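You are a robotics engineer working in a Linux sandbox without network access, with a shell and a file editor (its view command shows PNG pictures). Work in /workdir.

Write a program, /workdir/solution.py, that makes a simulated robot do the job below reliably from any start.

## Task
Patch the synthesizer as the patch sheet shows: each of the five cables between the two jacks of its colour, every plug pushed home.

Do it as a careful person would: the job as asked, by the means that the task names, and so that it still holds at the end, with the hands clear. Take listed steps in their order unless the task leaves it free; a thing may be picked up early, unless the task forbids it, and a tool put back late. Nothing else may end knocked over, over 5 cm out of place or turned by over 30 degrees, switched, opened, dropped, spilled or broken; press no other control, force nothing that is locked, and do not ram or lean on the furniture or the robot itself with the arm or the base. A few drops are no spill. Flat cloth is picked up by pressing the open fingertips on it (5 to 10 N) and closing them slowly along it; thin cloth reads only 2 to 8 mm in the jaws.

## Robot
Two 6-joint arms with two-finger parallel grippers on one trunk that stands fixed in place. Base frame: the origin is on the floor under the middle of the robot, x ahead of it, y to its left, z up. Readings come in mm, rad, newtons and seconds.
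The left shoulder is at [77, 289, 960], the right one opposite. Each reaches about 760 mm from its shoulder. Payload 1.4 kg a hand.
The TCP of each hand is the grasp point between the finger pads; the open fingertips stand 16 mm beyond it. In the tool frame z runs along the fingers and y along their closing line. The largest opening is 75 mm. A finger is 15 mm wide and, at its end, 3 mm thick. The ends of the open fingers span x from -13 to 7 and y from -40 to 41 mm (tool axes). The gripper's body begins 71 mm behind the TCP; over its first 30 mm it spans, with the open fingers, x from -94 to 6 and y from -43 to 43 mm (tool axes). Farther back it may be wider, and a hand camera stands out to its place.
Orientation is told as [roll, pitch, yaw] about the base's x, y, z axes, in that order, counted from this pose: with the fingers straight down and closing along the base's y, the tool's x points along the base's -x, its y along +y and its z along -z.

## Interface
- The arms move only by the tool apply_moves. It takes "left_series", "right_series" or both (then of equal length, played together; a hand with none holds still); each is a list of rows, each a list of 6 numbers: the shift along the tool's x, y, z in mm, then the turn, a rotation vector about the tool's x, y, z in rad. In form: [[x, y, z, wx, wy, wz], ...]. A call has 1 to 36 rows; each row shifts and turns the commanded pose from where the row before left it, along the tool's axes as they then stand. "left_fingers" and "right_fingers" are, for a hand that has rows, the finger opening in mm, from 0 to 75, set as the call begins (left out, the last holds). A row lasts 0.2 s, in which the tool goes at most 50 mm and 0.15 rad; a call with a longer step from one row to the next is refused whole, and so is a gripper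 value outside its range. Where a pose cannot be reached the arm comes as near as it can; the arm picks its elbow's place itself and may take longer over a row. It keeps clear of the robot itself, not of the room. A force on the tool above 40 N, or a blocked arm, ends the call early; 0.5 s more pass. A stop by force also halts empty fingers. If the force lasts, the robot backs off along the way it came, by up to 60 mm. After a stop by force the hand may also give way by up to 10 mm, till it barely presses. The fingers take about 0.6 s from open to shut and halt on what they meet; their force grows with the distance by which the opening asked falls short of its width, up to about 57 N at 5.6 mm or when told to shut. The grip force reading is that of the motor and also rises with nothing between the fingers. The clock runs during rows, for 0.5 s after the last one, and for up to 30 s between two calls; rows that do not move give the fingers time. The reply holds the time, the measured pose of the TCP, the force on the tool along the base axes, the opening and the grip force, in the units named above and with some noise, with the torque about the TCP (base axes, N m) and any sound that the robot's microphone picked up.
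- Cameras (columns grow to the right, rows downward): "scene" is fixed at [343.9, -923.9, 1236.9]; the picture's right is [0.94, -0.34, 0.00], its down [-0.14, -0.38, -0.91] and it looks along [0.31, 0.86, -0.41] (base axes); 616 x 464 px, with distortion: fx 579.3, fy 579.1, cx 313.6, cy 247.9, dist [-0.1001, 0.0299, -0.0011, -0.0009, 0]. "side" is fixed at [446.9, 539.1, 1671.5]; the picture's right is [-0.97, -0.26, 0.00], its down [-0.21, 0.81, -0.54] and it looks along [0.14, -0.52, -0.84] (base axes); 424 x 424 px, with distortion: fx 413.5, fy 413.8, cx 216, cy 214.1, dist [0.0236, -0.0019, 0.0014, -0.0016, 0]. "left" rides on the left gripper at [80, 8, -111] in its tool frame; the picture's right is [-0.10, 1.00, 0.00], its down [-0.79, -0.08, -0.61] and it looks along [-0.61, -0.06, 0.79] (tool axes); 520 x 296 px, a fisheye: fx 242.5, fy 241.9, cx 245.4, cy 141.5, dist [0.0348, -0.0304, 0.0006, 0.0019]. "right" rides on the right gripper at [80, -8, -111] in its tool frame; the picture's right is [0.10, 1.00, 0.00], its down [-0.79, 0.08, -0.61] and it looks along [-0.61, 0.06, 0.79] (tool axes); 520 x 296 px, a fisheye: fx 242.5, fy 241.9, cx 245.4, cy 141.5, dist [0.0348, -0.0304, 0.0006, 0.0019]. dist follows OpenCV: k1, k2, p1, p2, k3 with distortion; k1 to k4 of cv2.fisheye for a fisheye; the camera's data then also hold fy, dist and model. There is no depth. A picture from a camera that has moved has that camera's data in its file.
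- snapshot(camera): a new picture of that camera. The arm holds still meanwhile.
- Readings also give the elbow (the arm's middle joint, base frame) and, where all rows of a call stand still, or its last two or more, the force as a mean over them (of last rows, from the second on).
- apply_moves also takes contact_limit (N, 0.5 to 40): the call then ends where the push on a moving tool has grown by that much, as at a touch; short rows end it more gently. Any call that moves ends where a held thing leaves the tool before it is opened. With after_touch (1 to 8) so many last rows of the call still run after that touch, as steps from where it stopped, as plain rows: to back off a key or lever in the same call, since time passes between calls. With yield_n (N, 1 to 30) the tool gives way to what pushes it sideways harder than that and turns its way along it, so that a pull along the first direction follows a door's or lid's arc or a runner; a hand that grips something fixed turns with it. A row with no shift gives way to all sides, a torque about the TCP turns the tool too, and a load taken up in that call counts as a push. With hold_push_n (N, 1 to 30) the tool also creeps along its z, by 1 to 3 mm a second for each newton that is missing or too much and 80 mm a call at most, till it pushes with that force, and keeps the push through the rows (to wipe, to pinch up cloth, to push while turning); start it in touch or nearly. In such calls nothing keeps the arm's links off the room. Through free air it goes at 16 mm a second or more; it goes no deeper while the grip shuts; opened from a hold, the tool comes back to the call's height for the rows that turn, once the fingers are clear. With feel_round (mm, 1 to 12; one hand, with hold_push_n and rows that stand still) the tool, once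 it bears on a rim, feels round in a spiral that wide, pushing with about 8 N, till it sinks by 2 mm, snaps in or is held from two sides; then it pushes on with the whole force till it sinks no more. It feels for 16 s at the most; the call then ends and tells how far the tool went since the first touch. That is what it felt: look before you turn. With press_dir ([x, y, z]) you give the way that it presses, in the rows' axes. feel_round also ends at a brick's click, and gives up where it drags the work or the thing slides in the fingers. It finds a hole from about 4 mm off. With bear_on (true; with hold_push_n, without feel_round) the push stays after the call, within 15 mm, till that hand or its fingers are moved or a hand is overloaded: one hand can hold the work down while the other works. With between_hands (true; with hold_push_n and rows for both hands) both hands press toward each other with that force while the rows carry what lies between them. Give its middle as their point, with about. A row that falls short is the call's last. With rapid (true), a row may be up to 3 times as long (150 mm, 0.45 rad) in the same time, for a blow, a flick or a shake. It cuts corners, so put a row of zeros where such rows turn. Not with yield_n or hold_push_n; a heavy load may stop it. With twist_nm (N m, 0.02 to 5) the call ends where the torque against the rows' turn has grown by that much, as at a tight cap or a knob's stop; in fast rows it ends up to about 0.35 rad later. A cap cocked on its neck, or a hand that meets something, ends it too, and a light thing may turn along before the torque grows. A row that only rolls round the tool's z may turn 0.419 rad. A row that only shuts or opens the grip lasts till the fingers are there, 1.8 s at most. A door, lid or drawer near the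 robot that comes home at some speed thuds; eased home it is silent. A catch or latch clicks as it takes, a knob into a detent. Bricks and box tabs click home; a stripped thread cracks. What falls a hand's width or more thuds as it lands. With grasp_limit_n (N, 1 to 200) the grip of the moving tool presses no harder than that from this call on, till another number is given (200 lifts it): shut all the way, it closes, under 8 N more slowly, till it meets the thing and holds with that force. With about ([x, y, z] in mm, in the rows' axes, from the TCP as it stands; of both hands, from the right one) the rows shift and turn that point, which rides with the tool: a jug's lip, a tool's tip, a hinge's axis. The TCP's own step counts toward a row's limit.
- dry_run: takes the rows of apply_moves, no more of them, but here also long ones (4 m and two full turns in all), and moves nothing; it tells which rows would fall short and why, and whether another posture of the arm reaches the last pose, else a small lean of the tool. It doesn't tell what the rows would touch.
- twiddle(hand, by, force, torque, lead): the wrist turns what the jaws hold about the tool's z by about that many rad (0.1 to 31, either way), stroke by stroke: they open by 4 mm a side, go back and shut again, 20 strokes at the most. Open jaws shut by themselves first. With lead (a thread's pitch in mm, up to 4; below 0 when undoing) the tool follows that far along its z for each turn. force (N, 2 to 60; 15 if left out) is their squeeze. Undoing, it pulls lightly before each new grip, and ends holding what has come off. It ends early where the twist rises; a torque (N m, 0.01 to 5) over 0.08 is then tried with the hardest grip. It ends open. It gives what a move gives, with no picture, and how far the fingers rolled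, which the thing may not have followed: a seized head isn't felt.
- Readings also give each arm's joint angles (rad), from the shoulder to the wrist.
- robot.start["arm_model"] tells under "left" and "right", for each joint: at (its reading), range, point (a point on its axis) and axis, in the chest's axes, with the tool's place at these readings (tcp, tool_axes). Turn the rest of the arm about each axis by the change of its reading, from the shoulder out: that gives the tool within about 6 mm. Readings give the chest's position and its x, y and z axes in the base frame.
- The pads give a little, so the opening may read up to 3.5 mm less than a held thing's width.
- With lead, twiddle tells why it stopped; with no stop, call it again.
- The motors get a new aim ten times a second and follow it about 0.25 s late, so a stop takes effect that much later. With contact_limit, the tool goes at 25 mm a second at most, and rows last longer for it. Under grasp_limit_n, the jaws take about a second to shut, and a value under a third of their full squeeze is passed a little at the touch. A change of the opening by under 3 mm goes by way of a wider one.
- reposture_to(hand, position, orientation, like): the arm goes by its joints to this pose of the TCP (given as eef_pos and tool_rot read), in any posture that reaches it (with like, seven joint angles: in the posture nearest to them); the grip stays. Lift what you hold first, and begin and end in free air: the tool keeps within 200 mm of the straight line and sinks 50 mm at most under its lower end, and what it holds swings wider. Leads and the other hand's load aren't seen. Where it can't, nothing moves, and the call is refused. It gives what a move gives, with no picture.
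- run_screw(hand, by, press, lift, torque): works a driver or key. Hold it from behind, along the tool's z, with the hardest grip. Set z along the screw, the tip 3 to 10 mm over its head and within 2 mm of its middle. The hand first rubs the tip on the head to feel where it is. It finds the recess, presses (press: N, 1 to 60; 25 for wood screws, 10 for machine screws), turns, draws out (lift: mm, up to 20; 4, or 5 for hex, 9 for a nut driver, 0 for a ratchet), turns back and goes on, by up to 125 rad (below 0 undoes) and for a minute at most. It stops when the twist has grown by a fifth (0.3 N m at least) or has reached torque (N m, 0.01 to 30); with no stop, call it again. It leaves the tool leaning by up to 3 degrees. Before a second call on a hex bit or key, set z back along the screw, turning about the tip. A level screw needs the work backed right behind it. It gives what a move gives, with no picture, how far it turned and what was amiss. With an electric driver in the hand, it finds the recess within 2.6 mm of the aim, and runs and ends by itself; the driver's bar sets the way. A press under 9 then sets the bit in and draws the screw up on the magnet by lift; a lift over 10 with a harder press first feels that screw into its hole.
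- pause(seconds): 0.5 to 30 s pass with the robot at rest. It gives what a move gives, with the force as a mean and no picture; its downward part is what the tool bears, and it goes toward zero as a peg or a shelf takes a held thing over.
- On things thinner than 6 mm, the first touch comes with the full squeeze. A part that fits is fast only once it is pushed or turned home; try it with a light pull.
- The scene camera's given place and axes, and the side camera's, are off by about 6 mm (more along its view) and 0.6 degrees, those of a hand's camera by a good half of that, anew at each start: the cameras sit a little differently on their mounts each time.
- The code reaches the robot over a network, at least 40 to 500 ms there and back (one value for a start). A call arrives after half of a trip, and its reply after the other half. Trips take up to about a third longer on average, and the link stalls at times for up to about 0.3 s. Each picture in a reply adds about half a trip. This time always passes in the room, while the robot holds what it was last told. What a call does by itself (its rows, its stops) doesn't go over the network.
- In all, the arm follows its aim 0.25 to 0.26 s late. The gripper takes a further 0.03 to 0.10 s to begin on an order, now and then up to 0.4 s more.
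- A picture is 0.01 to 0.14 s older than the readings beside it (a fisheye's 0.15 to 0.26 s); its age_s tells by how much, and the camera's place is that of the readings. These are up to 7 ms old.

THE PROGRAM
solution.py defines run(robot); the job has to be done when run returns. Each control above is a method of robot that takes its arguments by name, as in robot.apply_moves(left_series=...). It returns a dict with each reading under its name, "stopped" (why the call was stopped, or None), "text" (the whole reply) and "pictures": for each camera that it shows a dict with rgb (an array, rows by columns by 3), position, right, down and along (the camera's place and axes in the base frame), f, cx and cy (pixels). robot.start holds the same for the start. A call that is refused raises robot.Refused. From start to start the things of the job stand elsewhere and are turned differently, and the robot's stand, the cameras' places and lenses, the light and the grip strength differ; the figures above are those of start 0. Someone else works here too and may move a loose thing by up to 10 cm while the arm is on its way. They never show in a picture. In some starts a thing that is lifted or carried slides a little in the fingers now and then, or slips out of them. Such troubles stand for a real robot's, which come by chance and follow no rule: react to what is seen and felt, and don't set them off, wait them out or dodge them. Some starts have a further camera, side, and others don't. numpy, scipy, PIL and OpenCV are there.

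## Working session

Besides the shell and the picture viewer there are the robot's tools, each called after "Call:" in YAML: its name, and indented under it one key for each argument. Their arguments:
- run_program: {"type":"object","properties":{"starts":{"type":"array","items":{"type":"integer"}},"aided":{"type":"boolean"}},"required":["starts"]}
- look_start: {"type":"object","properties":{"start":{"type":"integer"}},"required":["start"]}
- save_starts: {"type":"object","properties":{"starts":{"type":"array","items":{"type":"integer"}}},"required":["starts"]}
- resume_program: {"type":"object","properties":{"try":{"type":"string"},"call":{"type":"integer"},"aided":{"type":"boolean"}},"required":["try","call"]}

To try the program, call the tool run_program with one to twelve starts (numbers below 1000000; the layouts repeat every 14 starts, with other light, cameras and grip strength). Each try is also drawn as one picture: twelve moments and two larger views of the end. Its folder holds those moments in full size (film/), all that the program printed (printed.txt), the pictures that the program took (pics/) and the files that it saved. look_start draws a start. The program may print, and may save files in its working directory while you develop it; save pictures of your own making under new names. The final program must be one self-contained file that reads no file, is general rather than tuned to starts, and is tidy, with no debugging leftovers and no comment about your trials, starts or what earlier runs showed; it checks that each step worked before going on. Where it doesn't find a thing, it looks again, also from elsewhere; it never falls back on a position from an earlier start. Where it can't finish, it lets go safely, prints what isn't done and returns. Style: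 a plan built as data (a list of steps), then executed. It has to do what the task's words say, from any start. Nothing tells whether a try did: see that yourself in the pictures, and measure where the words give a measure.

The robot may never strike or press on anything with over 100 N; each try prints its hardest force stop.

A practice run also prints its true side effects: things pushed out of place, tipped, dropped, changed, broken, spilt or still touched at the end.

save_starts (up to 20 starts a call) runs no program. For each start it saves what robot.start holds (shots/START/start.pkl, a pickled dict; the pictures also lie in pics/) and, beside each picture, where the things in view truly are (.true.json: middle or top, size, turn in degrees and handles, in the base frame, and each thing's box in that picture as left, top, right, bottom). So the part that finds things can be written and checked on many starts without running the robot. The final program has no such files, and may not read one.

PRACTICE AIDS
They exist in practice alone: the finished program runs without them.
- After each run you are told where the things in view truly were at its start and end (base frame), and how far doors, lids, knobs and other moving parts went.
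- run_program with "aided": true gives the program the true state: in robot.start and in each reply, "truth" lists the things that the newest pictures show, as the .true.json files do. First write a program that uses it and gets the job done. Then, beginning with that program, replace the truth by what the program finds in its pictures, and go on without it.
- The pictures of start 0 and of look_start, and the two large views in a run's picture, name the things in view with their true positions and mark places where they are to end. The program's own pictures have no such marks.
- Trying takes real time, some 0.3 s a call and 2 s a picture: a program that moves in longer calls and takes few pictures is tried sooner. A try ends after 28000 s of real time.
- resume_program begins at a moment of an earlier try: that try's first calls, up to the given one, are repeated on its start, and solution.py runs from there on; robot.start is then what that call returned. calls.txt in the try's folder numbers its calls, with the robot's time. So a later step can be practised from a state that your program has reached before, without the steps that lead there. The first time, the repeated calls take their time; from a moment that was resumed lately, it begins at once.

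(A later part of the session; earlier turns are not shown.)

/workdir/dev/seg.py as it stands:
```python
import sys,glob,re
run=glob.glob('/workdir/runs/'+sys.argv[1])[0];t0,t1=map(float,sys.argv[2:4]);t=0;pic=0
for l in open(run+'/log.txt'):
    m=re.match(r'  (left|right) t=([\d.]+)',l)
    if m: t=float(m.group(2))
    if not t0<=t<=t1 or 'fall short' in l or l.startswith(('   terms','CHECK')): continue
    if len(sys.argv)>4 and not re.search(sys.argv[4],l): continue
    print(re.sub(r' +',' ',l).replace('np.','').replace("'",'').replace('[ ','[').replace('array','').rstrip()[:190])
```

View /workdir/runs/027_start2007/film.png

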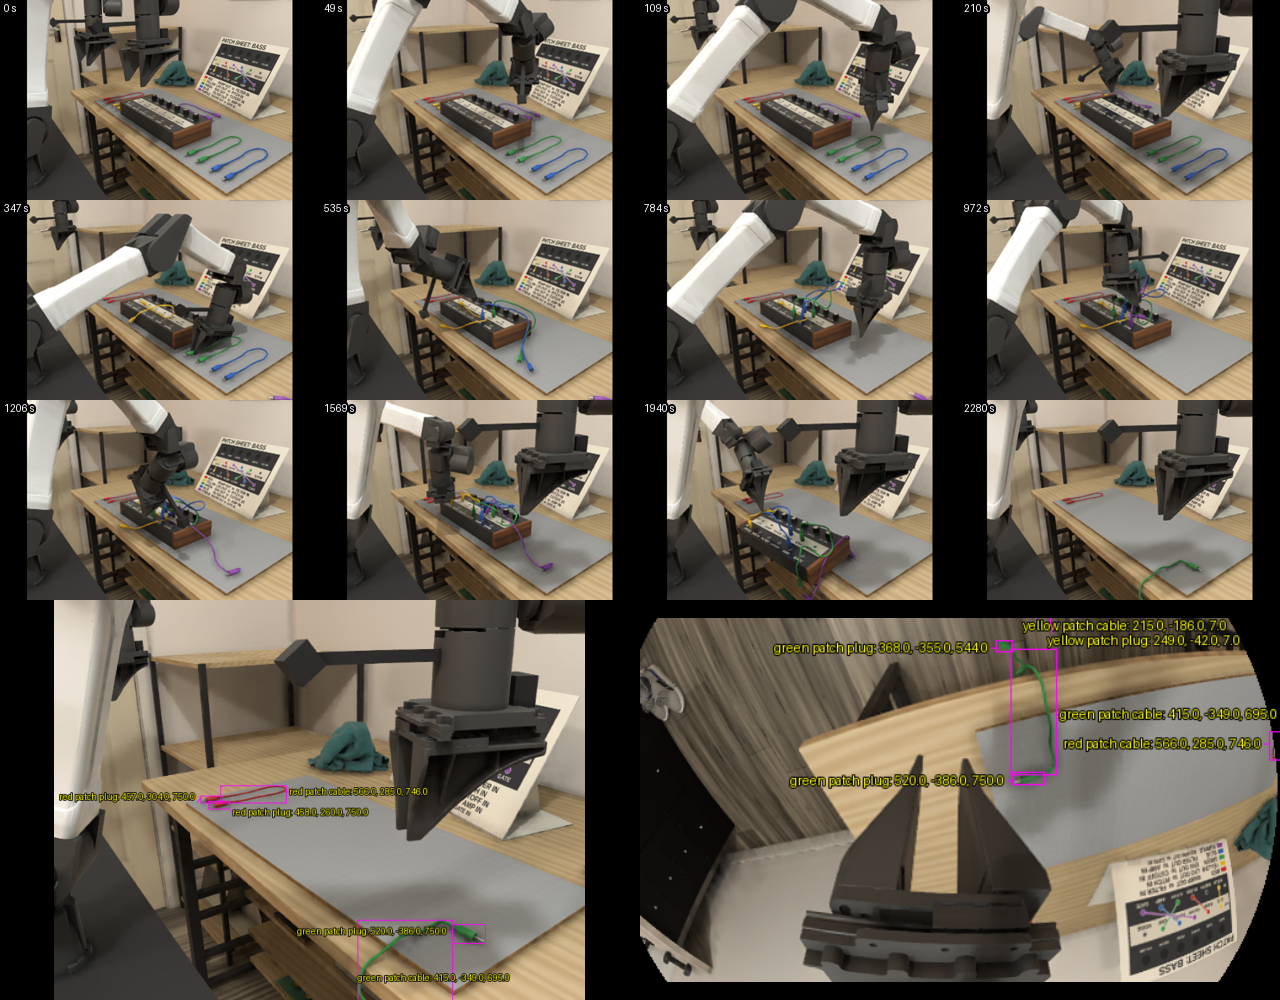

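```bash
cd /workdir/src; cat c_arm.py; cat d_world.py | sed -n 1,431p
```

```text
# ---------------------------------------------------------------- arms

# What is unknown about an arm: six joint offsets, the camera's seat (six numbers), the sag of three joints,
# and a shift of the whole arm.
ARM_SPREAD = np.r_[rad([.4, .4, .3, 3.2, 3.2, 3.2]), [3.] * 3, [rad(.35)] * 3, [rad(.35)] * 3, [2.5] * 3]
ZEROED_AT = np.array([0, .4, 1.5, np.pi - 1.9, 0, 0])  # the posture in which the offsets do not shift the tool
PLAY = np.diag([.6] * 3 + [rad(.2)] * 3) ** 2
STIFFNESS = 1000 * np.array([250., 400., 250., 14., 17., 17.])  # of the joints, in N mm a rad
STILL, FULL_GRIP = [0.] * 6, 200


def tool_reading(reply, hand):
    turn = Rotation.from_euler("xyz", reply[hand + "_tool_rot"]).as_matrix()
    return Pose(reply[hand + "_eef_pos"], turn @ DOWN_POSE)


def sagged(q, errors):
    """The true joint angles behind the read ones."""
    lean = np.sin(np.cumsum(q[1:4]))
    load = np.array([lean @ [1, .7, .3], lean @ [0, .7, .3], lean[2]])
    return q + errors[:6] + np.r_[0, errors[12:15] * load, 0, 0]


def arm_shift(errors):
    wrist = np.r_[0, 0, 0, errors[3:6]]
    return forward("left", ZEROED_AT)[0].p - forward("left", ZEROED_AT + wrist)[0].p + errors[15:]


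def between(a, b, step=35., turn=0.11):
    """Poses from a (left out) straight to b."""
    d = b.minus(a)
    n = max(1, int(np.ceil(max(norm(d[:3]) / step, norm(d[3:]) / turn))))
    return [a.nudged(d * (i + 1) / n) for i in range(n)]


class Ear:
    """Keeps the time, and counts the plugs that are home by their sounds: a snap in, a pop out."""

    def __init__(self):
        self.snaps, self.home, self.time = 0, 0, 0.

    def listen(self, reply):
        self.time = reply.get("t") or self.time
        for line in reply["text"].splitlines():
            if line.startswith("heard"):
                self.snaps += line.count("snap")
                self.home += line.count("snap") - line.count("pop")
        return reply


class Arm:
    """One arm, moved in true poses: its joint errors are learnt from where its camera sees the panel."""

    def __init__(self, robot, hand, ear, make_way):
        self.robot, self.hand, self.ear, self.make_way = robot, hand, ear, make_way
        self.sightings = []
        self.believe(np.zeros(len(ARM_SPREAD)))
        self.read(robot.start)
        self.lens = View(hand, robot.start["pictures"][hand])
        self.mount = self.reading.inv() @ self.lens.given
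        self.reset_command()

    def believe(self, errors):
        self.errors, self.shift = errors, arm_shift(errors)

    def read(self, reply):
        hand = self.hand
        self.angles = j = [float(angle) for angle in reply[hand + "_joint angles"]]
        mirror = -1 if hand == "left" else 1
        self.q = np.array([mirror * j[0], j[1], j[3], j[4], mirror * (np.pi / 2 - j[5]), mirror * j[6]])
        self.reading = tool_reading(reply, hand)
        self.force = np.array(reply[hand + "_ft_force"], float)
        self.opening = reply[hand + "_gripper_width"]

    def reset_command(self):
        """Make the place where the hand is its command, from which the next rows count."""
        self.command = self.reading
        turn = Rotation.from_matrix(self.reading.R @ DOWN_POSE.T).as_euler("xyz")
        with contextlib.suppress(self.robot.Refused):
            self.read(self.ear.listen(self.robot.reposture_to(
                hand=self.hand, position=self.reading.p.tolist(), orientation=turn.tolist(), like=self.angles)))

    def true_pose(self, q, reading, errors, shift):
        return (forward(self.hand, sagged(q, errors))[0] @ forward(self.hand, q)[0].inv() @ reading).shifted(shift)

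    @property
    def pose(self):
        return self.true_pose(self.q, self.reading, self.errors, self.shift)

    @property
    def aim(self):
        """The true pose that the present command stands for."""
        return self.true_pose(self.q, self.command, self.errors, self.shift)

    @property
    def camera(self):
        """The camera's pose in the tool frame."""
        return self.mount.nudged(self.errors[6:12])

    def joints(self, pose, spare=3., margin=0.03):
        """The joint readings that put the tool at this true pose; None where it is out of reach."""
        model, left_over = inverse(self.hand, pose.shifted(-self.shift))
        if model is None or left_over < spare:
            return None
        real, left_over = inverse(self.hand, pose)
        if left_over < spare or not within_range(real, margin):
            return None
        q = 2 * model - sagged(model, self.errors)
        q += model - sagged(q, self.errors)
        return q if within_range(q, margin) and q[2] > 0.24 + 3 * margin else None

    def misfit(self, errors, drift=Pose()):
        """How far the pictures disagree with these errors, in units of their uncertainty, if the panel drifts so."""
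        camera, shift = self.mount.nudged(errors[6:12]), arm_shift(errors)
        return np.concatenate([errors / ARM_SPREAD] + [
            weight @ ((drift @ panel).inv() @ self.true_pose(q, reading, errors, shift) @ camera).minus(seen)
            for q, reading, panel, seen, weight in self.sightings])

    def add_sighting(self, panel, seen, info):
        """Learn from a picture that was taken from the pose seen in the panel frame."""
        weight = np.linalg.cholesky(np.linalg.inv(np.linalg.inv(info + 1e-4 * np.eye(6)) + PLAY)).T
        self.sightings = self.sightings[:6] + self.sightings[6:][-14:] + [[self.q, self.reading, panel, seen, weight]]
        self.believe(ARM_SPREAD * least_squares(lambda z: self.misfit(z * ARM_SPREAD), self.errors / ARM_SPREAD,
                                                loss="soft_l1", f_scale=2, max_nfev=4).x)

    def rows(self, commands):
        """The rows that lead from the present command through these."""
        return [[float(v) for v in np.r_[(b.p - a.p) @ a.R, rotvec(a.R.T @ b.R)]]
                for a, b in zip([self.command] + commands, commands)]

    def nearest_joints(self, pose):
        """The joint readings that come nearest to a pose which may be a little out of reach; None if it is far out."""
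        inward = unit(SHOULDER[self.hand] - pose.p)
        for drawn_in in (0, 2, 5, 9):
            q = self.joints(pose.shifted(drawn_in * inward), -3, -.12)
            if q is not None:
                return np.clip(q, JOINT_RANGE[:, 0] + .005, JOINT_RANGE[:, 1] - .005)
        return None

    def commands(self, poses):
        """The commands, a row apart, that take the tool through these true poses."""
        commands = [self.command]
        for pose in poses:
            q = self.nearest_joints(pose)
            if q is not None:
                commands += between(commands[-1], forward(self.hand, q)[0], 48, 0.145)
            elif pose is poses[-1]:
                raise Trouble(f"the {self.hand} arm cannot reach its way")
        return commands[1:]

    def objection(self, poses):
        """What the robot itself has against this way; empty if nothing."""
        commands = self.commands(poses)
        rows = self.rows(commands[::-1 - len(commands) // 36][::-1])
        try:
            text = self.ear.listen(self.robot.dry_run(**{self.hand + "_series": rows}))["text"]
        except self.robot.Refused:
            return ""
        return text if "fall short" in text else ""

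    def play(self, poses, fingers=None, rest=1, **options):
        """Go through these true poses, a row each, and stand still for some more."""
        if poses:
            self.make_way(self, poses)
        commands = self.commands(poses)
        rows = self.rows(commands) + [STILL] * rest
        options.update({} if fingers is None else {self.hand + "_fingers": float(fingers)})
        for first in range(0, len(rows), 36):
            try:
                reply = self.robot.apply_moves(**{self.hand + "_series": rows[first:first + 36]}, **options)
            except self.robot.Refused as refusal:
                self.reset_command()
                raise Trouble(f"a move was refused: {refusal}")
            self.read(self.ear.listen(reply))
            log(f"  {self.hand} t={reply['t']} rows={len(rows)} at={self.pose.p} err={self.reading.p - ([self.command] + commands)[-1].p} F={self.force} w={self.opening} {options} g={reply[self.hand + '_grip_force']} {reply['stopped'] or ''}")  # DEV
            if reply["stopped"] or "out of reach" in reply["text"]:
                self.reset_command()
                if reply["stopped"] or commands and norm(commands[-1].p - self.reading.p) > 12:
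                    raise Trouble(f"the {self.hand} arm was stopped: {reply['stopped'] or 'out of reach'}")
                return
        self.command = commands[-1] if commands else self.command

    def follow(self, poses, step, **options):
        """Go through these poses in steps of at most this length."""
        self.play([pose for a, b in zip([self.aim] + poses, poses) for pose in between(a, b, step)], **options)

    def line(self, target, step=35., **options):
        self.follow([target], step, **options)

    def grip(self, opening, limit=FULL_GRIP):
        self.play([], fingers=opening, rest=5 + 2 * (limit < FULL_GRIP), grasp_limit_n=limit)

    def approach(self, target, way, tolerance, trim=0.):
        """Come to a pose, always along the same way, till it is met. Gives the shift that the command needs."""
        for _ in range(3):
            lead_in = between(self.aim, target.shifted(trim + 12 * way), 15)
            self.play(lead_in + [target.shifted(trim + d * way) for d in (8, 5, 2, 0)], rest=2)
            error = target.p - self.pose.p
            trim = trim + .8 * error
            if norm(error - way * (error @ way)) < tolerance:
                break
        return trim

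    def pressing(self, pose, point, force):
        """The pose to command so that the soft joints, at this pose, press a point of the tool straight down."""
        q = self.nearest_joints(pose)
        if q is None:
            raise Trouble(f"the {self.hand} arm cannot reach its way")
        heights = [(forward(self.hand, q + d)[0] @ point)[2] for d in np.vstack([np.zeros(6), 1e-4 * np.eye(6)])]
        bend = -force * (np.array(heights[1:]) - heights[0]) / 1e-4 / STIFFNESS
        poses = (forward(self.hand, q + share * bend)[0] @ forward(self.hand, q)[0].inv() @ pose for share in (1, .7, .4))
        return next((bent for bent in poses if self.joints(bent, 0, 0) is not None), pose)


# ---------------------------------------------------------------- the room

PIN, BODY, RELIEF = 14., 24., 10.
MIDDLE, PLUG_LENGTH = PIN + BODY / 2, PIN + BODY + RELIEF
PLUG_RADIUS, PIN_RADIUS, CABLE_RADIUS = 6., 1.75, 2.
HOME, ENTERED = -13.5, -8.  # the heights of a pin's tip over the panel: pushed home, and just standing by itself

# Boxes in the panel frame.
CASE = np.array([[-75., -172., -PANEL_HEIGHT], [79., 172., 3.]])
KNOBS = np.array([[42., -132., 0.], [68., 132., 17.]])
# Boxes in the table frame, which is where the panel stands at first.
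MAT = np.array([[-95., -392., -200.], [260., 392., -PANEL_HEIGHT]])
TABLE = np.array([[-155., -900., -200.], [900., 900., -PANEL_HEIGHT - 9]])
BEYOND_MAT = np.array([[[270., -600., -60.], [600., 600., 200.]], [[230., 410., -60.], [600., 700., 50.]],
                       [[230., -700., -60.], [600., -410., 50.]]])
# The robot's own trunk, in the base frame.
TRUNK = np.array([[[-150., -432., 795.], [172., 432., 860.]], [[10., 255., 860.], [110., 345., 1000.]],
                  [[10., -345., 860.], [110., -255., 1000.]]])


def box_distance(points, box):
    off = np.maximum(box[0] - points, points - box[1])
    return norm(np.maximum(off, 0)) + np.minimum(off.max(-1), 0)


def box_crossed(box, start, ends):
    """Whether the line from the start to each end passes through the box."""
    way = np.where(abs(ends - start) < 1e-9, 1e-9, ends - start)
    crossings = np.array([(corner - start) / way for corner in box])
    enter, leave = crossings.min(0).max(-1), crossings.max(0).min(-1)
    return (enter < leave) & (enter < 1) & (leave > 0)


def screened(panel, eye, points):
    """Whether the synthesizer or the robot's trunk stands between the eye and each point."""
    return (box_crossed(CASE + [[-1, -1, 0], [1, 1, -4]], panel.inv() @ eye, panel.inv() @ points)
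            | box_crossed(TRUNK[0], eye, points))


def seated_box(jack):
    return jack_place(jack) + np.array([[-6.5, -6.5, 0], [6.5, 6.5, BODY + RELIEF + 1]])


def loop_box(jack):
    """The room that the cable of a seated plug takes."""
    return jack_place(jack) + np.array([[-25., -35., -200.], [100., 35., 165.]])


@functools.lru_cache(maxsize=200)
def hand_shape(hand, opening):
    """Points that span the hand (tool frame), their radii, and which of them are fingertips."""
    fingers = np.concatenate([finger_corners(side, opening) for side in (-1, 1)], 1)
    fingers = np.concatenate([fingers, np.linspace(fingers[0], fingers[1], 5)[1:-1], fingers[1:3].mean(0)[None]])
    fingers = fingers.reshape(-1, 3)
    body = list(itertools.product((-94, -44, 6), (-43, 0, 43), (-71, -101)))
    stick = np.linspace([80, 8 if hand == "left" else -8, -121], [0, 0, -121], 5)
    wrist = [[-44, 0, z] for z in (-130, -165, -200)]
    points = np.concatenate([fingers, body, stick, wrist])
    radii = np.r_[np.zeros(len(fingers) + len(body)), 15, [6] * 4, 30, 34, 38]
    return points, radii, points[:, 2] > -30


def arm_shape(arm, q, opening):
    """Balls that cover the whole arm in the base frame, from the shoulder out."""
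    tool, joints = forward(arm.hand, sagged(q, arm.errors))
    tool, joints = tool.shifted(arm.shift), joints + np.outer([0, .5, 1, 1], arm.shift)
    points, radii, _ = hand_shape(arm.hand, round(opening))
    links = np.concatenate([np.linspace(a, b, 6) for a, b in zip(joints[:-1], joints[1:])])
    return np.concatenate([links, tool @ points]), np.r_[[42] * len(links), radii + 4]


def in_open_view(lens, pixels, margin):
    """Whether these pixels of a hand's camera lie inside its picture and clear of its own narrow fingers."""
    u, v = pixels[..., 0] - lens.c[0], pixels[..., 1] - lens.c[1]
    inside = (v > margin - lens.c[1]) & (np.hypot(u, v) < lens.f[0] - margin) & (v < lens.c[1] - margin)
    return inside & (v < -32 - margin + np.maximum(abs(u) - 30, 0) * 1.2)


class Bench:
    """What is known about the workplace, and the means to look and to travel in it."""

    def __init__(self, robot):
        self.robot, self.ear = robot, Ear()
        self.arms = {hand: Arm(robot, hand, self.ear, self.make_way) for hand in HANDS}
        self.fixed = [name for name in robot.start["pictures"] if name not in HANDS]
        self.face = Face()
        self.greys = {name: [] for name in robot.start["pictures"]}  # the mat's colour in each camera's pictures
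        self.panel, self.table, self.calibrated = None, None, False
        self.hints = []  # postures from which the panel seemed to stand elsewhere, and where
        self.seated = {}  # the colour in each jack that holds a plug
< truncated lines 306-382 >
...rn view
                if drift()[0] > 5:
                    self.suspect_move(arm, view.pose @ found[0].inv(), drift()[0] > 20 and len(found[2]) > 15)
        log("look", arm.hand, found and (len(found[2]), (view.pose @ found[0].inv()).minus(self.panel) * [1, 1, 1, 57.3, 57.3, 57.3]))  # DEV
        if found:
            seen, info, points = found
            if self.calibrated and drift()[0] > 12:
                return view
            if drift()[0] < 3.5:
                self.hints = []
            view.pose, view.doubt = self.panel @ seen, max(.6, 12 / (len(points) + 3))
            if len(points) >= (30 if self.face.learnt else 9) and not self.seated and not self.holder:
                self.face.learn(view, seen)
            if len(points) >= (10 if self.calibrated else 8) and not self.hints:
                arm.add_sighting(self.panel, seen, info)
        return view

    def suspect_move(self, arm, place, plain):
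        """Take the synthesizer to stand at this new place if that is plain, or once three postures agree on it."""
        self.hints = [(q, hint) for q, hint in self.hints
                      if norm(q - arm.q) > .3 and norm(hint.minus(place) * [1, 1, 0, 0, 0, 150]) < 6] + [(arm.q, place)]
        if plain or len(self.hints) > 2:
            log("MOVED", place.minus(self.panel))  # DEV
            self.panel, self.hints = Pose([*place.p[:2], self.panel.p[2]], rot([0, 0, azimuth(place.R[:, 0])])), []

    def settle_frames(self):
        """Fit the panel's place together with both arms' errors."""
        arms, n = list(self.arms.values()), len(ARM_SPREAD)

        def drift(z):
            return self.panel.nudged(np.r_[20 * z[:3], 0, 0, .04 * z[3]]) @ self.panel.inv()

        def misfit(z):
            return np.concatenate([z[:4]] + [arm.misfit(z[4 + i * n:4 + (i + 1) * n] * ARM_SPREAD, drift(z))
                                             for i, arm in enumerate(arms)])

        start = np.concatenate([np.zeros(4)] + [arm.errors / ARM_SPREAD for arm in arms])
        z = least_squares(misfit, start, loss="soft_l1", f_scale=2, max_nfev=15).x
        log("rms", np.std(misfit(z)))  # DEV
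        shift = drift(z)
        for i, arm in enumerate(arms):
            arm.believe(z[4 + i * n:4 + (i + 1) * n] * ARM_SPREAD)
            for sighting in arm.sightings:
                sighting[2] = shift @ sighting[2]
            log("errors", arm.hand, np.degrees(arm.errors[:6]), arm.errors[6:9], np.degrees(arm.errors[9:15]), arm.errors[15:], arm.shift)  # DEV
        self.panel = self.table = shift @ self.panel
        self.calibrated = True
        log("panel", self.panel.p, np.degrees(azimuth(self.panel.R[:, 0])), "TRUE", true_panel(self) and true_panel(self).p)  # DEV

    # -- room to move

    def clearance(self, arm, pose, opening):
        """How far the fingertips stay from the things on the table, and the rest of the hand from the table too."""
        points, radii, tips = hand_shape(arm.hand, round(opening))
        things = ((self.table, [MAT, TABLE, *BEYOND_MAT]), (self.panel, [CASE, KNOBS, *map(seated_box, self.seated)]))
        gaps = np.hstack([box_distance((frame.inv() @ pose @ points)[:, None], np.swapaxes(boxes, 0, 1)) for frame, boxes in things])
        return gaps[tips, 2:].min(), (gaps.min(1) - radii)[~tips].min()

    def off_loops(self, arm, pose, opening):
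        """How far the hand stays from the cables that stand up from the panel."""
        points, radii, _ = hand_shape(arm.hand, round(opening))
        local = self.panel.inv() @ pose @ points
        return min([(box_distance(local, loop_box(jack)) - radii).min() for jack in self.seated], default=99.)

    def off_trunk(self, arm, q, opening):
        balls, radii = (part[9:] for part in arm_shape(arm, q, opening))
        return (box_distance(balls[:, None], TRUNK.swapaxes(0, 1)).min(1) - radii).min()

    def off_other_arm(self, arm, q, opening):
        other = self.other(arm)
        (mine, r), (theirs, s) = arm_shape(arm, q, opening), arm_shape(other, other.q, other.opening)
        r, s = (radii + 10 * (radii > 30) for radii in (r, s))  # the wrist's motors stand out
        return (cdist(mine, theirs) - r[:, None] - s).min()

    def links_apart(self, arm, q, other_q):
        """How far each arm's links stay from the other arm in these postures."""
        (mine, r), (theirs, s) = arm_shape(arm, q, 20), arm_shape(self.other(arm), other_q, 20)
        return (cdist(mine, theirs) - r[:, None] - s - 20)[(r > 30)[:, None] | (s > 30)].min()

    def can_take(self, arm, pose, opening, spare=3., margin=.03):
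        """Whether the arm reaches this pose clear of the trunk."""
        q = arm.joints(pose, spare, margin)
        return q is not None and self.off_trunk(arm, q, opening) > 4

    def raised(self, arm, pose, height, opening):
        """A pose so much higher, pitched up or drawn in as far as the arm needs it."""
        outward = heading(azimuth(pose.p - SHOULDER[arm.hand]))
        for pitch, back in itertools.product((0, .15, .3, .5, .8), (0, 30, -30, 60, 100)):
            tried = Pose(pose.p + height * UP - back * outward, rot(pitch * np.cross(outward, UP)) @ pose.R)
            if self.can_take(arm, tried, opening):
                return tried
        return pose

    def route(self, arm, target, opening, load=None):
        """Poses that lead to the target clear of everything: straight, by the joints, over the top or round the front."""
        start = arm.aim

        def by_joints(a, b):
            qa, qb = (inverse(arm.hand, pose)[0] for pose in (a, b))
            if qa is None or qb is None:
                return between(a, b)
            n = int(max(abs(qb - qa).max() / .08, len(between(a, b))))
            return [forward(arm.hand, q)[0] for q in np.linspace(qa, qb, n + 2)[1:]]

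        def gaps(pose):
            points = self.panel.inv() @ pose @ np.array([[0, 0, 16], [0, 0, 16] if load is None else load])
            over_plugs = box_distance(points, CASE + [[0, 0, 0], [0, 0, 45 if self.seated else 15]]).min()
            return np.array([min(*self.clearance(arm, pose, opening), points[:, 2].min() + PANEL_HEIGHT),
                             over_plugs + 10, self.off_loops(arm, pose, opening) - 20])

        def brushing(path):
            """How much too near the path comes to the standing cables; without end if it comes near anything else."""
            worst = 0.
            for pose in path[len(path) // 2:] + path[:len(path) // 2]:
                short = np.min([[25] * 3] + [g - 2 + .35 * norm(pose.p - p) for p, g in ends], 0) - gaps(pose)
                if short[:2].max() > 0:
                    return np.inf
                worst = max(worst, short[2])
            return worst

        def possible(pose):
            q = arm.joints(pose, 0.5, 0.01)
            return q is not None and self.off_trunk(arm, q, opening) >= 0 and self.off_other_arm(arm, q, opening) >= apart

        def legs(pose):
            """Ways out from an end of the route: their lengths, how much they brush, and their poses."""
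            yield 0, 0, [pose]
            for rise, front in [(50, 0), (100, 0), (160, 0)] + [(15, 45), (15, 90), (70, 120), (240, 0)] * bool(self.seated):
                leg = between(pose, self.raised(arm, pose.shifted(-front * self.panel.R[:, 0]), rise, opening))
                if all(map(possible, leg)):
                    yield np.hypot(rise, front), brushing(leg), [pose] + leg

        def paths():
            """The possible ones, by length and brushing; the middle of each is worked out only when its turn comes."""
            queue, count = [], itertools.count()
            for (length, worst, out), (more, other, back), middle in itertools.product(legs(start), legs(target), (between, by_joints)):
                base = (length + more) / 20
                heapq.heappush(queue, (base + max(worst, other), next(count), base, None, middle, out, back))
            while queue:
                cost, _, base, path, middle, out, back = heapq.heappop(queue)
                if cost == np.inf:
                    return
                if path is None:
                    path = middle(out[-1], back[-1])
                    heapq.heappush(queue, (max(cost, base + brushing(path)), next(count), base, path, middle, out, back))
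                elif all(map(possible, path[len(path) // 2:] + path[:len(path) // 2])):
                    if cost - base > 10: log("brushing route", round(cost - base))  # DEV
                    yield out[1:] + path + back[-2::-1]

        ends, last = [(pose.p, gaps(pose)) for pose in (start, target)], arm.joints(target, 0.5, 0.01)
        if last is None:
            return None
        apart = np.clip(min(self.off_other_arm(arm, q, opening) for q in (arm.q, last)) - 8, 12, 26)
        return next((path for path in itertools.islice(paths(), 6 * possible(target)) if not arm.objection(path)), None)

    def travel(self, arm, target, fingers=None, load=None):
        path = self.route(arm, target, arm.opening if fingers is None else fingers, load)
        if path is None:
            raise Trouble(f"the {arm.hand} arm finds no free way")
        if arm is self.holder:
            self.trail += path
            arm.follow(path, 22, rest=2)
        else:
            arm.play(path, fingers, rest=2)
        if norm(arm.reading.p - arm.command.p) > 25:
            arm.reset_command()
            raise Trouble(f"something holds the {arm.hand} arm back")

    def make_way(self, arm, poses):
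        """Park the other arm if it is idle and stands in this one's way."""
        other, q = self.other(arm), arm.joints(poses[-1], -3, -.02)
        if other is not self.holder and q is not None and self.off_other_arm(arm, arm.q, 20) < 110:
            if self.off_other_arm(arm, q, 12) < 12 or "other arm" in arm.objection(poses):
                self.park(other)

    def park(self, arm):
        side = 1 if arm.hand == "left" else -1
        place = Pose([320, side * 460, self.panel.p[2] + 190], tool_axes(side * .4, 0))
        if norm(arm.pose.p - place.p) > 40:
            self.travel(arm, place)

    # -- places to look from

    def viewpoints(self, arm, spot, worth):
        """Poses of this arm that show a spot, the best first.

        worth(eyes, jacks) rates the camera's places, given how many jacks each has in view.
        """
        outward, options = azimuth(spot - SHOULDER[arm.hand]), []
        places = np.array(list(itertools.product(range(-210, 121, 30), range(-210, 211, 30), (60, 100, 140, 190))), float)
        places += [spot[0], spot[1], self.panel.p[2]]
        over_case = box_distance(self.panel.inv() @ places * [1, 1, 0], CASE) < 40
        places = places[~over_case | (places[:, 2] > self.panel.p[2] + 80)]
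        jacks, start = self.panel @ JACK_PLACES, self.panel.inv() @ spot
        screens = [CASE - [[0, 0, 0], [0, 0, 4]]] + [seated_box(jack) for jack in self.seated]
        screens = [box for box in screens if box_distance(start, box) > 0]
        for yaw, tilt in itertools.product(outward + rad(np.arange(-75, 76, 15)), rad([-15, 0, 15, 30, 45])):
            axes = tool_axes(yaw, tilt)
            eyes, turn = places + axes @ arm.camera.p, axes @ arm.camera.R
            seen = in_open_view(arm.lens, arm.lens.lens((spot - eyes) @ turn), 35)
            tools, eyes = places[seen], eyes[seen]
            shown = in_open_view(arm.lens, arm.lens.lens((jacks - eyes[:, None]) @ turn), 15).sum(1)
            hidden = sum(box_crossed(box, start, self.panel.inv() @ eyes) for box in screens) + box_crossed(TRUNK[0], spot, eyes)
            values = worth(eyes, shown) * .2 ** hidden / norm(spot - SHOULDER[arm.hand]) ** 2
            options += [(values[i], Pose(tools[i], axes)) for i in np.flatnonzero(values > 0)]
        for value, pose in sorted(options, key=lambda option: -option[0]):
            if (self.off_loops(arm, pose, 10) > 15 and self.can_take(arm, pose, 10, 10, .1)
                    and min(self.clearance(arm, pose, 10)) > 35):
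                yield value, pose

    def sees_past_holder(self, arm, camera, spot):
        """Whether the hand that holds a plug leaves the spot and enough of the panel in this camera's view."""
        points = np.vstack([spot, self.panel @ JACK_PLACES])
        lines = self.holder.pose.inv() @ np.linspace(points, camera.p, 60)
        shown = in_open_view(arm.lens, arm.lens.project(points, camera), 15) & ~inside_hand(lines, 12, 2).any(0)
        return shown[0] and shown.sum() > 5

    def view_from_best(self, arms, spot, worth):
        """Take one of these arms to the best place to look at the spot from, and look."""
        options = heapq.merge(*[zip(self.viewpoints(arm, spot, worth), itertools.repeat(arm)) for arm in arms],
                              key=lambda option: -option[0][0])
        tries = 0
        for (_, pose), arm in options:
            if self.holder and not self.sees_past_holder(arm, pose @ arm.camera, spot):
                continue
            try:
                if not self.holder:
                    self.park(self.other(arm))
                if self.off_other_arm(arm, arm.joints(pose), 10) > 35:
                    self.travel(arm, pose, 0 if arm.opening > 12 else None)
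                    return self.look(arm)
            except Trouble:
                tries += 1
                if tries > 10:
                    break
        return None

    def calibrate(self, arm):
        """Show the panel to the hand's camera from postures that differ as much as they can."""
        jacks, options, visited = self.panel @ JACK_PLACES, [], []
        for x, y, z, yaw, tilt in itertools.product(
                (-130, -80, -30, 20), range(-180, 181, 60), (85, 120), range(-80, 81, 40), (-5, 15, 35, 55)):
            pose = self.panel @ Pose([x, y, z], tool_axes(rad(yaw), rad(tilt)))
            camera = pose @ arm.camera
            shown = in_open_view(arm.lens, arm.lens.project(jacks, camera), 22)
            fineness = (shown * (camera.p[2] - jacks[:, 2]) / norm(jacks - camera.p) ** 2).sum()
            if (shown.sum() >= 9 and fineness > .018 and self.can_take(arm, pose, 12, 25, .17)
                    and min(self.clearance(arm, pose, 12)) > 45):
                options.append((pose, arm.joints(pose), shown.sum(), fineness))
        self.park(self.other(arm))
        while options and len(arm.sightings) < 5 and len(visited) < 16:
            if visited:
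                options.sort(key=lambda o: min(norm(o[1] - q) for q in visited) * (o[2] * o[3]) ** .5)
            else:
                options.sort(key=lambda o: o[2] + 60 * o[3])
            pose, q, *_ = options.pop()
            path = self.route(arm, pose, 12)
            if path:
                visited.append(q)
                arm.play(path, 0, rest=2)
                self.look(arm)
        if len(arm.sightings) < 3:
            raise Trouble(f"the {arm.hand} camera cannot make out the panel")
```

```bash
cd /workdir/dev; sed -n 88,172p ../src/d_world.py; python seg.py 027_start2007 1036 1145 '^ (left|right)|TEXT|grasp|relay|LYING|PIN' | cut -c1-190
```

```text
        self.face = Face()
        self.greys = {name: [] for name in robot.start["pictures"]}  # the mat's colour in each camera's pictures
        self.panel, self.table, self.calibrated = None, None, False
        self.hints = []  # postures from which the panel seemed to stand elsewhere, and where
        self.seated = {}  # the colour in each jack that holds a plug
        self.holder = None  # the arm that holds a plug or a cable
        self.trail = []  # the way along which it has carried that

    def other(self, arm):
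        return self.arms[HANDS[arm.hand == "left"]]

    @property
    def mat(self):
        return self.panel.p[2] - PANEL_HEIGHT

    # -- looking

    def picture(self, name):
        """A new picture, a hand's posed by its arm."""
        view = View(name, self.ear.listen(self.robot.snapshot(camera=name))["pictures"][name])
        if name in HANDS:
            view.pose = self.arms[name].pose @ self.arms[name].camera
        for arm in self.arms.values():
            view.hide_hand(arm.pose, arm.opening, 6 if arm.hand == name else 4)
        dump(view, self)  # DEV
        if self.panel:
            self.balance(view)
        return view

    def in_sight(self, view, points):
        return (view.sample(view.clear, view.project(points)) > 0) & ~screened(self.panel, view.pose.p, points)

    def balance(self, view):
        """Take the camera's colour cast out of a picture: the mat is grey."""
        points, greys = self.table @ plane_grid(*MAT.T[:2], 10, -PANEL_HEIGHT), self.greys[view.name]
        rgb = view.sample(view.rgb, view.project(points))[self.in_sight(view, points)] + 1.
        if len(rgb) > 150:
            greys.append(np.median(rgb / rgb[:, 1:2], 0))
        view.grey, view.colours = np.median(greys or [view.grey], 0), {}

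    def search_panel(self, view):
        """Look for the panel all over the picture: its pose in the base frame, or None."""
        middle = Pose([480, 0, SHOULDER["left"][2] - 170])
        turns = rad(np.arange(-90, 91, 5))
        _, pose = self.face.search(view, middle.inv() @ view.pose, 320, turns, (.84, .92, 1, 1.09, 1.2), 4.)
        _, pose = self.face.search(view, pose, 30, rad(np.arange(-4, 5, 2)), (.96, 1, 1.04))
        found = self.face.register(view, pose, (25, .02 if view.name in self.fixed else .1))
        log("search", view.name, found and len(found[2]))  # DEV
        if found is None or len(found[2]) < 8:
            return None
        panel = view.pose @ found[0].inv()
        return Pose(panel.p, rot([0, 0, azimuth(panel.R[:, 0])]))

    def find_panel(self, views):
        for view in itertools.chain(views, map(self.picture, HANDS)):
            self.panel = self.table = self.search_panel(view)
            if self.panel:
                return
        raise Trouble("the synthesizer is not in sight")

    def look(self, arm):
        """A hand's picture, posed by the panel if that is in view. It shows also if the synthesizer has been moved."""
        view = self.picture(arm.hand)
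        guess, found = self.panel.inv() @ view.pose, None

        def drift():
            """Where the picture puts the panel, against where it is thought to be: along the table, and otherwise."""
            d = (view.pose @ found[0].inv()).minus(self.panel)
            return max(norm(d[:2]), 150 * abs(d[5])), max(abs(d[2]), 150 * norm(d[3:5]))

        if self.calibrated:
            found = self.face.register(view, guess, (3, .02))
        if found is None or max(drift()) > 5:
            found = None
            if in_open_view(view, view.project(self.panel @ JACK_PLACES), 10).sum() > 5:
                margin, turns, scales = (120, range(-30, 31, 3), [1]) if self.calibrated else (60, range(-12, 13, 3), (.9, 1, 1.1))
                _, guess = self.face.search(view, guess, margin, rad(turns), scales)
                found = self.face.register(view, guess, (15, .1), (16, 10, 6, 3, 3))
            if found and self.calibrated and max(drift()) > 5:
                log("DRIFT", drift(), len(found[2]))  # DEV
                if len(found[2]) < 12 or drift()[1] > 9:
                    return view
                if drift()[0] > 5:
                    self.suspect_move(arm, view.pose @ found[0].inv(), drift()[0] > 20 and len(found[2]) > 15)
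        log("look", arm.hand, found and (len(found[2]), (view.pose @ found[0].inv()).minus(self.panel) * [1, 1, 1, 57.3, 57.3, 57.3]))  # DEV
LYING purple [[-37.9 -141.3 6.2] head 138 rise 0 ev 2.4] TRUE []
grasp right lean 75 roll 0 skew -36 bite 6.0 direct True cost 16.3 room 9.6 open 34.0 deeper 0.2 clutter 63/480
 right t=1070.8 rows=7 at=[483. -184.6 812.7] err=[3.5 -4.4 6.2] F=[-0.8 -0.3 9.3] w=13.5 {grasp_limit_n: 10, right_fingers: 0.0} g=8.9
 TEXT [heard: pop]
 right t=1072.6 rows=5 at=[481.9 -176.8 846.8] err=[0.7 -2.5 -3.3] F=[0.2 -1. -1.1] w=10.8 {grasp_limit_n: 200} g=60.3
 TEXT [stopped in row 16 (right hand): the force on the tool passed its limit at 43 N (the readings are from after the stop); the commanded pose is now the measured one]
```

```bash
cd /workdir/dev; python seg.py 027_start2007 1560 1725 '^ (left|right)|TEXT|grasp|relay|LYING|PIN|DRIFT|hold' | cut -c1-190; python seg.py 027_start2007 195 232 '^ (left|right)' | cut -c1-190
```

```text
LYING purple [] TRUE []
LYING purple [[-14.6 -60.6 25.1] head -14 rise 65 ev 2.9] TRUE []
grasp right lean 50 roll -15 skew 0 bite 6.0 direct True cost 3.8 room 9.7 open 28.0 deeper 7.0 clutter 0/481
 right t=1632.8 rows=7 at=[508.2 -109.9 828.2] err=[-0.7 0.3 3. ] F=[0.6 1.9 4.9] w=11.7 {grasp_limit_n: 10, right_fingers: 0.0} g=11.4
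 right t=1634.6 rows=5 at=[496.2 -98.8 864.9] err=[0.9 -1.1 0.1] F=[0.3 -0.4 -1.3] w=10.8 {grasp_limit_n: 200} g=55.7
DRIFT (float64(43.46995616403399), float64(2.3955330477788266)) 21
hold [22.7 -1.2 27.9] was [23.7 0. 25.2] lean 47.3 side 0.9 [True_] from [-73.2 188.3 146.1]
hold [23.3 2. 26.4] was [22.7 -1.2 27.9] lean 49.5 side 0.4 [True_, False_] from [-254.8 50.6 154. ]
hold [22.4 2.7 26.4] was [22.7 -1.2 27.9] lean 47.5 side 0.3 [True_, False_] from [-199.8 177.4 185.4]
hold [21.9 5.8 25.5] was [22.7 -1.2 27.9] lean 46.0 side -0.3 [True_, True_] from [-105. 153.5 208.8]
TROUBLE something holds the right arm back
 TEXT [heard: pop]
 right t=1710.7 rows=5 at=[453.2 -265.7 820.6] err=[1.5 3.6 0.6] F=[0.9 0.9 0.4] w=27.6 {grasp_limit_n: 200, right_fingers: 28.0} g=0.0
DRIFT (float64(131.44815710935413), float64(11.793808130235703)) 9
```

```bash
cd /workdir/dev; python seg.py 027_start2007 1055 1145 | grep -v "purple at\|^look\|cheapest" | cut -c1-170; echo; python seg.py 027_start2007 1630 1722 | grep -v "purple at\|^look\|cheapest" | cut -c1-170;  python seg.py 027_start2007 195 232 | cut -c1-170
```

```text
 right t=1062.9 rows=15 at=[484.2 -175.9 850.8] err=[3.8 -2.2 1. ] F=[-1.5 -1.8 0.4] w=33.9 {right_fingers: 34.0} g=0.3
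[pic 83 right]
refit by [0.6 1.2 1.2] turn 1 evidence 0.98 [1. 1. 0. 1.]
 right t=1065.4 rows=6 at=[486.4 -183.6 822.2] err=[3.5 -2.1 3.2] F=[-0.8 0.6 3.5] w=33.9 {} g=0.3
 right t=1067.4 rows=6 at=[484.2 -184. 814.3] err=[4.7 -3.8 7.9] F=[0. 1.6 9.7] w=33.9 {} g=0.1
set down off by [0.7 -0.7 3.1 -0.1 -1.1 -0.4]
 right t=1070.8 rows=7 at=[483. -184.6 812.7] err=[3.5 -4.4 6.2] F=[-0.8 -0.3 9.3] w=13.5 {grasp_limit_n: 10, right_fingers: 0.0} g=8.9
 TEXT [heard: pop]
 right t=1072.6 rows=5 at=[481.9 -176.8 846.8] err=[0.7 -2.5 -3.3] F=[0.2 -1. -1.1] w=10.8 {grasp_limit_n: 200} g=60.3
mouth turn 0.0 1.5668228201495316
 right t=1077.2 rows=16 at=[387.2 -206.6 1005.9] err=[1.4 -1.8 -3.6] F=[-0.4 0.6 -2.3] w=10.8 {} g=59.4
 right t=1083.8 rows=27 at=[512.7 -27.9 1008.6] err=[-0.9 -2.9 -0.9] F=[0.4 -0.2 0.7] w=10.5 {} g=60.0
 right t=1091.5 rows=32 at=[512.6 -27.2 867.6] err=[-1. -2.2 -0.4] F=[-1.3 -0.6 1.1] w=10.5 {} g=60.0
 right t=1093.7 rows=7 at=[512.6 -26.8 844.3] err=[-1.1 -1.8 0.3] F=[0.3 -0.2 1.3] w=10.5 {} g=59.7
 left t=1099.0 rows=20 at=[554.1 35.7 897.6] err=[2.4 2.3 3.2] F=[-1.5 0. 0.6] w=0.0 {} g=44.6
[pic 84 left]
hold [34.1 0.2 17.9] was [30. 0. 17.4] lean 85.9 side 0.0 [True_] from [16. 220.9 121.9]
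 left t=1104.3 rows=14 at=[495.5 94.3 894.2] err=[1.5 0.6 -0.3] F=[0.1 -0.6 -0.6] w=0.0 {} g=44.7
[pic 85 left]
hold [36.4 -0.7 18.4] was [34.1 0.2 17.9] lean 85.9 side 0.5 [True_, True_] from [-161.3 165.4 119.3]
 right t=1108.3 rows=8 at=[505.6 -24.8 836.7] err=[-0.8 -0.7 -0.4] F=[-0.6 0. 0.5] w=10.5 {} g=59.7
 right t=1110.7 rows=7 at=[506. -25.1 836.2] err=[-0.9 -1.5 -1.2] F=[-0.9 -0.8 1.2] w=10.5 {} g=60.3
 right t=1113.2 rows=7 at=[506.4 -24.2 837.3] err=[-0.7 -1.3 -0.9] F=[0. -0.6 1.1] w=10.5 {} g=60.4
hidden
 left t=1115.4 rows=5 at=[462.1 97.3 893.7] err=[0. 1.6 -0.8] F=[1.9 -1.3 0.5] w=0.0 {} g=44.4
[pic 86 left]
hold [34.3 -1. 17.6] was [36.4 -0.7 18.4] lean 87.1 side 0.3 [True_, True_] from [-185.5 200.2 119.5]
 right t=1119.1 rows=7 at=[506.5 -23.6 834.1] err=[-0.4 -1.1 -1.3] F=[0.8 0.1 0.5] w=10.2 {} g=59.3
[pic 87 left]
hold [32.8 1.7 17.3] was [34.3 -1. 17.6] lean 87.8 side 0.3 [True_, True_] from [-185.5 200.1 119.5]
 right t=1122.8 rows=7 at=[505.8 -26.9 833.8] err=[-0.6 -1.6 -0.4] F=[-0.4 0.9 0.9] w=10.2 {} g=59.9
[pic 88 left]
hold [30.1 3.8 17.4] was [32.8 1.7 17.3] lean 86.3 side 0.1 [True_, True_] from [-185.5 200.9 119.7]
 right t=1126.9 rows=9 at=[505.5 -27.7 823.5] err=[1.5 1.9 15.9] F=[-11.1 -3.3 21.2] w=10.2 {} g=59.5
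enter tip [-0.8 0.3 -2. ] [-11.1 -3.3 21.2]
 right t=1132.2 rows=21 at=[505.7 -26.6 821.9] err=[1.8 3. 14.2] F=[-12.6 -2.8 22.9] w=10.2 {} g=59.2
enter tip [-0.8 1. -3.7] [-12.6 -2.8 22.9]
 right t=1137.4 rows=21 at=[505. -25.3 820.9] err=[1. 4.4 13.2] F=[-10.7 -0.5 17. ] w=10.2 {} g=58.6
enter tip [-1.7 2.8 -4.8] [-10.7 -0.5 17. ]
 TEXT [stopped in row 16 (right hand): the force on the tool passed its limit at 43 N (the readings are from after the stop); the commanded pose is now the measured one]
 right t=1141.7 rows=21 at=[501.6 -24.8 816. ] err=[-2.4 4.9 8.2] F=[-4.8 1.6 5.9] w=10.2 {} g=59.3 stopped in row 16 (right hand): the force on the tool passed its limit
TROUBLE the right arm was stopped: stopped in row 16 (right hand): the force on the tool passed its limit at 43 N (the readings are from after the stop); the commanded po

 right t=1632.8 rows=7 at=[508.2 -109.9 828.2] err=[-0.7 0.3 3. ] F=[0.6 1.9 4.9] w=11.7 {grasp_limit_n: 10, right_fingers: 0.0} g=11.4
 right t=1634.6 rows=5 at=[496.2 -98.8 864.9] err=[0.9 -1.1 0.1] F=[0.3 -0.4 -1.3] w=10.8 {grasp_limit_n: 200} g=55.7
mouth turn 0.0 1.0679236371985739
 right t=1639.5 rows=17 at=[468.3 -147.1 867.7] err=[-6.2 22.2 -0.6] F=[-2.1 6.9 -1. ] w=10.8 {} g=54.9
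 right t=1641.4 rows=6 at=[474.3 -149. 850.1] err=[-0. 20.3 5.8] F=[-1.7 5.1 1.7] w=10.8 {} g=54.7
 left t=1647.8 rows=25 at=[360.7 4. 855.9] err=[2.3 1.3 1.4] F=[1.9 -1.9 0.5] w=0.0 {} g=45.9
[pic 128 left]
DRIFT (float64(43.46995616403399), float64(2.3955330477788266)) 21
MOVED [-34.1 -26.9 2.4 -0. 0. 0.1]
hold [22.7 -1.2 27.9] was [23.7 0. 25.2] lean 47.3 side 0.9 [True_] from [-73.2 188.3 146.1]
 left t=1656.6 rows=27 at=[363.5 -26.2 896.8] err=[3.1 1.9 2.3] F=[-0.1 1.1 0.1] w=0.0 {} g=45.7
[pic 129 left]
no view 0.6
 right t=1660.3 rows=7 at=[461.6 -148.9 875. ] err=[-12.1 20.4 -9.3] F=[-0.2 8.5 -8.2] w=10.8 {} g=54.9
 left t=1662.7 rows=5 at=[348.1 0.8 894.8] err=[1.8 -1.1 0.3] F=[0.7 -2.7 0.5] w=0.0 {} g=45.7
[pic 130 left]
hold [23.3 2. 26.4] was [22.7 -1.2 27.9] lean 49.5 side 0.4 [True_, False_] from [-254.8 50.6 154. ]
 left t=1670.0 rows=22 at=[260.8 -28.6 896.3] err=[4.5 -0.4 2. ] F=[-0.4 1.7 0.4] w=0.0 {} g=46.0
[pic 131 left]
hold [22.4 2.7 26.4] was [22.7 -1.2 27.9] lean 47.5 side 0.3 [True_, False_] from [-199.8 177.4 185.4]
 left t=1674.8 rows=8 at=[318.8 1.3 895.9] err=[2.5 -0.5 1.5] F=[-2.1 2. 0. ] w=0.0 {} g=46.1
[pic 132 left]
hold [21.9 5.8 25.5] was [22.7 -1.2 27.9] lean 46.0 side -0.3 [True_, True_] from [-105. 153.5 208.8]
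mouth turn 0.0 0.9209977247569034
 left t=1683.4 rows=28 at=[315.6 459.9 984.8] err=[-4.5 -0. 0.3] F=[-0.6 -0.8 -1.1] w=0.0 {} g=46.1
 right t=1685.4 rows=4 at=[444.7 -160.6 873.1] err=[-6.2 38.8 3.8] F=[5.2 17.4 -10.4] w=10.8 {} g=55.2
TROUBLE something holds the right arm back
 right t=1690.0 rows=14 at=[482.4 -109. 865.9] err=[-13.1 -11.4 0.6] F=[-5.1 -3.8 0.5] w=10.8 {} g=54.4
haul right at [-13.3 -294.5 -40.9] heading -120 rise 20 roll 0 lean 47 room 32 other [47.3 -329.5] cost 5.1
brushing route 21
 TEXT [heard: pop]
 right t=1697.5 rows=24 at=[446.8 -113.8 1154.1] err=[-35.6 -4.7 -60.1] F=[1.3 1.5 -28.1] w=10.8 {} g=55.4
 right t=1706.1 rows=30 at=[460.6 -274.8 822.3] err=[-34.7 14.5 -12.5] F=[-10.8 5.2 -1.2] w=10.8 {} g=55.2
 right t=1708.3 rows=2 at=[450.5 -267.7 820.1] err=[-1.1 1.6 -0. ] F=[0.1 1.4 0. ] w=10.8 {} g=55.4
 right t=1710.7 rows=5 at=[453.2 -265.7 820.6] err=[1.5 3.6 0.6] F=[0.9 0.9 0.4] w=27.6 {grasp_limit_n: 200, right_fingers: 28.0} g=0.0
 right t=1712.5 rows=5 at=[444.8 -262.9 857.3] err=[-0.3 0.5 -1.5] F=[-0.3 -0.4 -0.4] w=27.9 {} g=0.0
 right t=1715.7 rows=10 at=[319.5 -462.2 984.1] err=[-0.4 -2.3 -0.4] F=[-2.1 0.7 -0.8] w=27.9 {} g=0.0
 left t=1721.4 rows=22 at=[344.8 10.1 855.8] err=[3.7 1.3 1.4] F=[-1. 1.7 0. ] w=0.0 {} g=45.9
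[pic 133 left]
DRIFT (float64(131.44815710935413), float64(11.793808130235703)) 9
 left t=201.7 rows=11 at=[631.7 183.1 798.2] err=[0.7 1.7 3. ] F=[0.4 -0.5 0.7] w=27.9 {left_fingers: 28.0} g=0.0
 left t=203.7 rows=6 at=[646.8 180.8 769.6] err=[0.8 0.5 2.7] F=[-4.1 0.5 -0.5] w=27.9 {} g=0.1
 left t=206.0 rows=8 at=[640.4 182.2 754.4] err=[5.1 -0.1 7.9] F=[-5.8 0.7 7.1] w=27.9 {} g=0.0
set down off by [-9.3 2.2 -5.5 0.4 2. -0.1]
 left t=208.0 rows=5 at=[640.7 182.4 754.6] err=[5.4 0. 8.1] F=[0.5 0.4 7.6] w=2.7 {grasp_limit_n: 200, left_fingers: 0.0} g=59.8
 left t=210.2 rows=7 at=[630.9 182.9 792.7] err=[-0.1 1.5 -2.6] F=[0.9 -0.4 -0.4] w=2.7 {} g=59.8
 left t=215.3 rows=20 at=[551.3 200.7 1066.6] err=[-0.4 0.6 -1.4] F=[-0.2 -0.2 -1.3] w=2.7 {} g=60.5
 left t=218.4 rows=10 at=[490.5 95.8 1065. ] err=[-3. 2.4 -3.2] F=[1. -0.2 -1.6] w=2.7 {} g=60.0
 left t=221.8 rows=13 at=[490.1 95.3 1052.4] err=[-3.4 1.9 -3.6] F=[2. -1.3 0.3] w=2.7 {} g=59.3
 left t=228.2 rows=28 at=[495.1 -126.9 849.7] err=[-0.3 -0.2 2. ] F=[-3.5 2.7 -0.9] w=2.7 {} g=60.1
 left t=230.2 rows=5 at=[496.1 -126.4 849.8] err=[0.8 0.3 2.2] F=[-2.7 3.6 0. ] w=27.6 {grasp_limit_n: 200, left_fingers: 28.0} g=0.1
 left t=232.0 rows=5 at=[470.9 -123.9 876.8] err=[0.3 -0.2 -2.3] F=[3.1 -3.5 0.2] w=27.6 {} g=0.1
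========= the purple cable out from behind the synthesizer
 cheapest 18.5
haul left at [-53.9 422.2 -54.5] heading 15 rise 0 roll 0 lean 100 room 39 other [-72.1 489.8] cost 18.5
```

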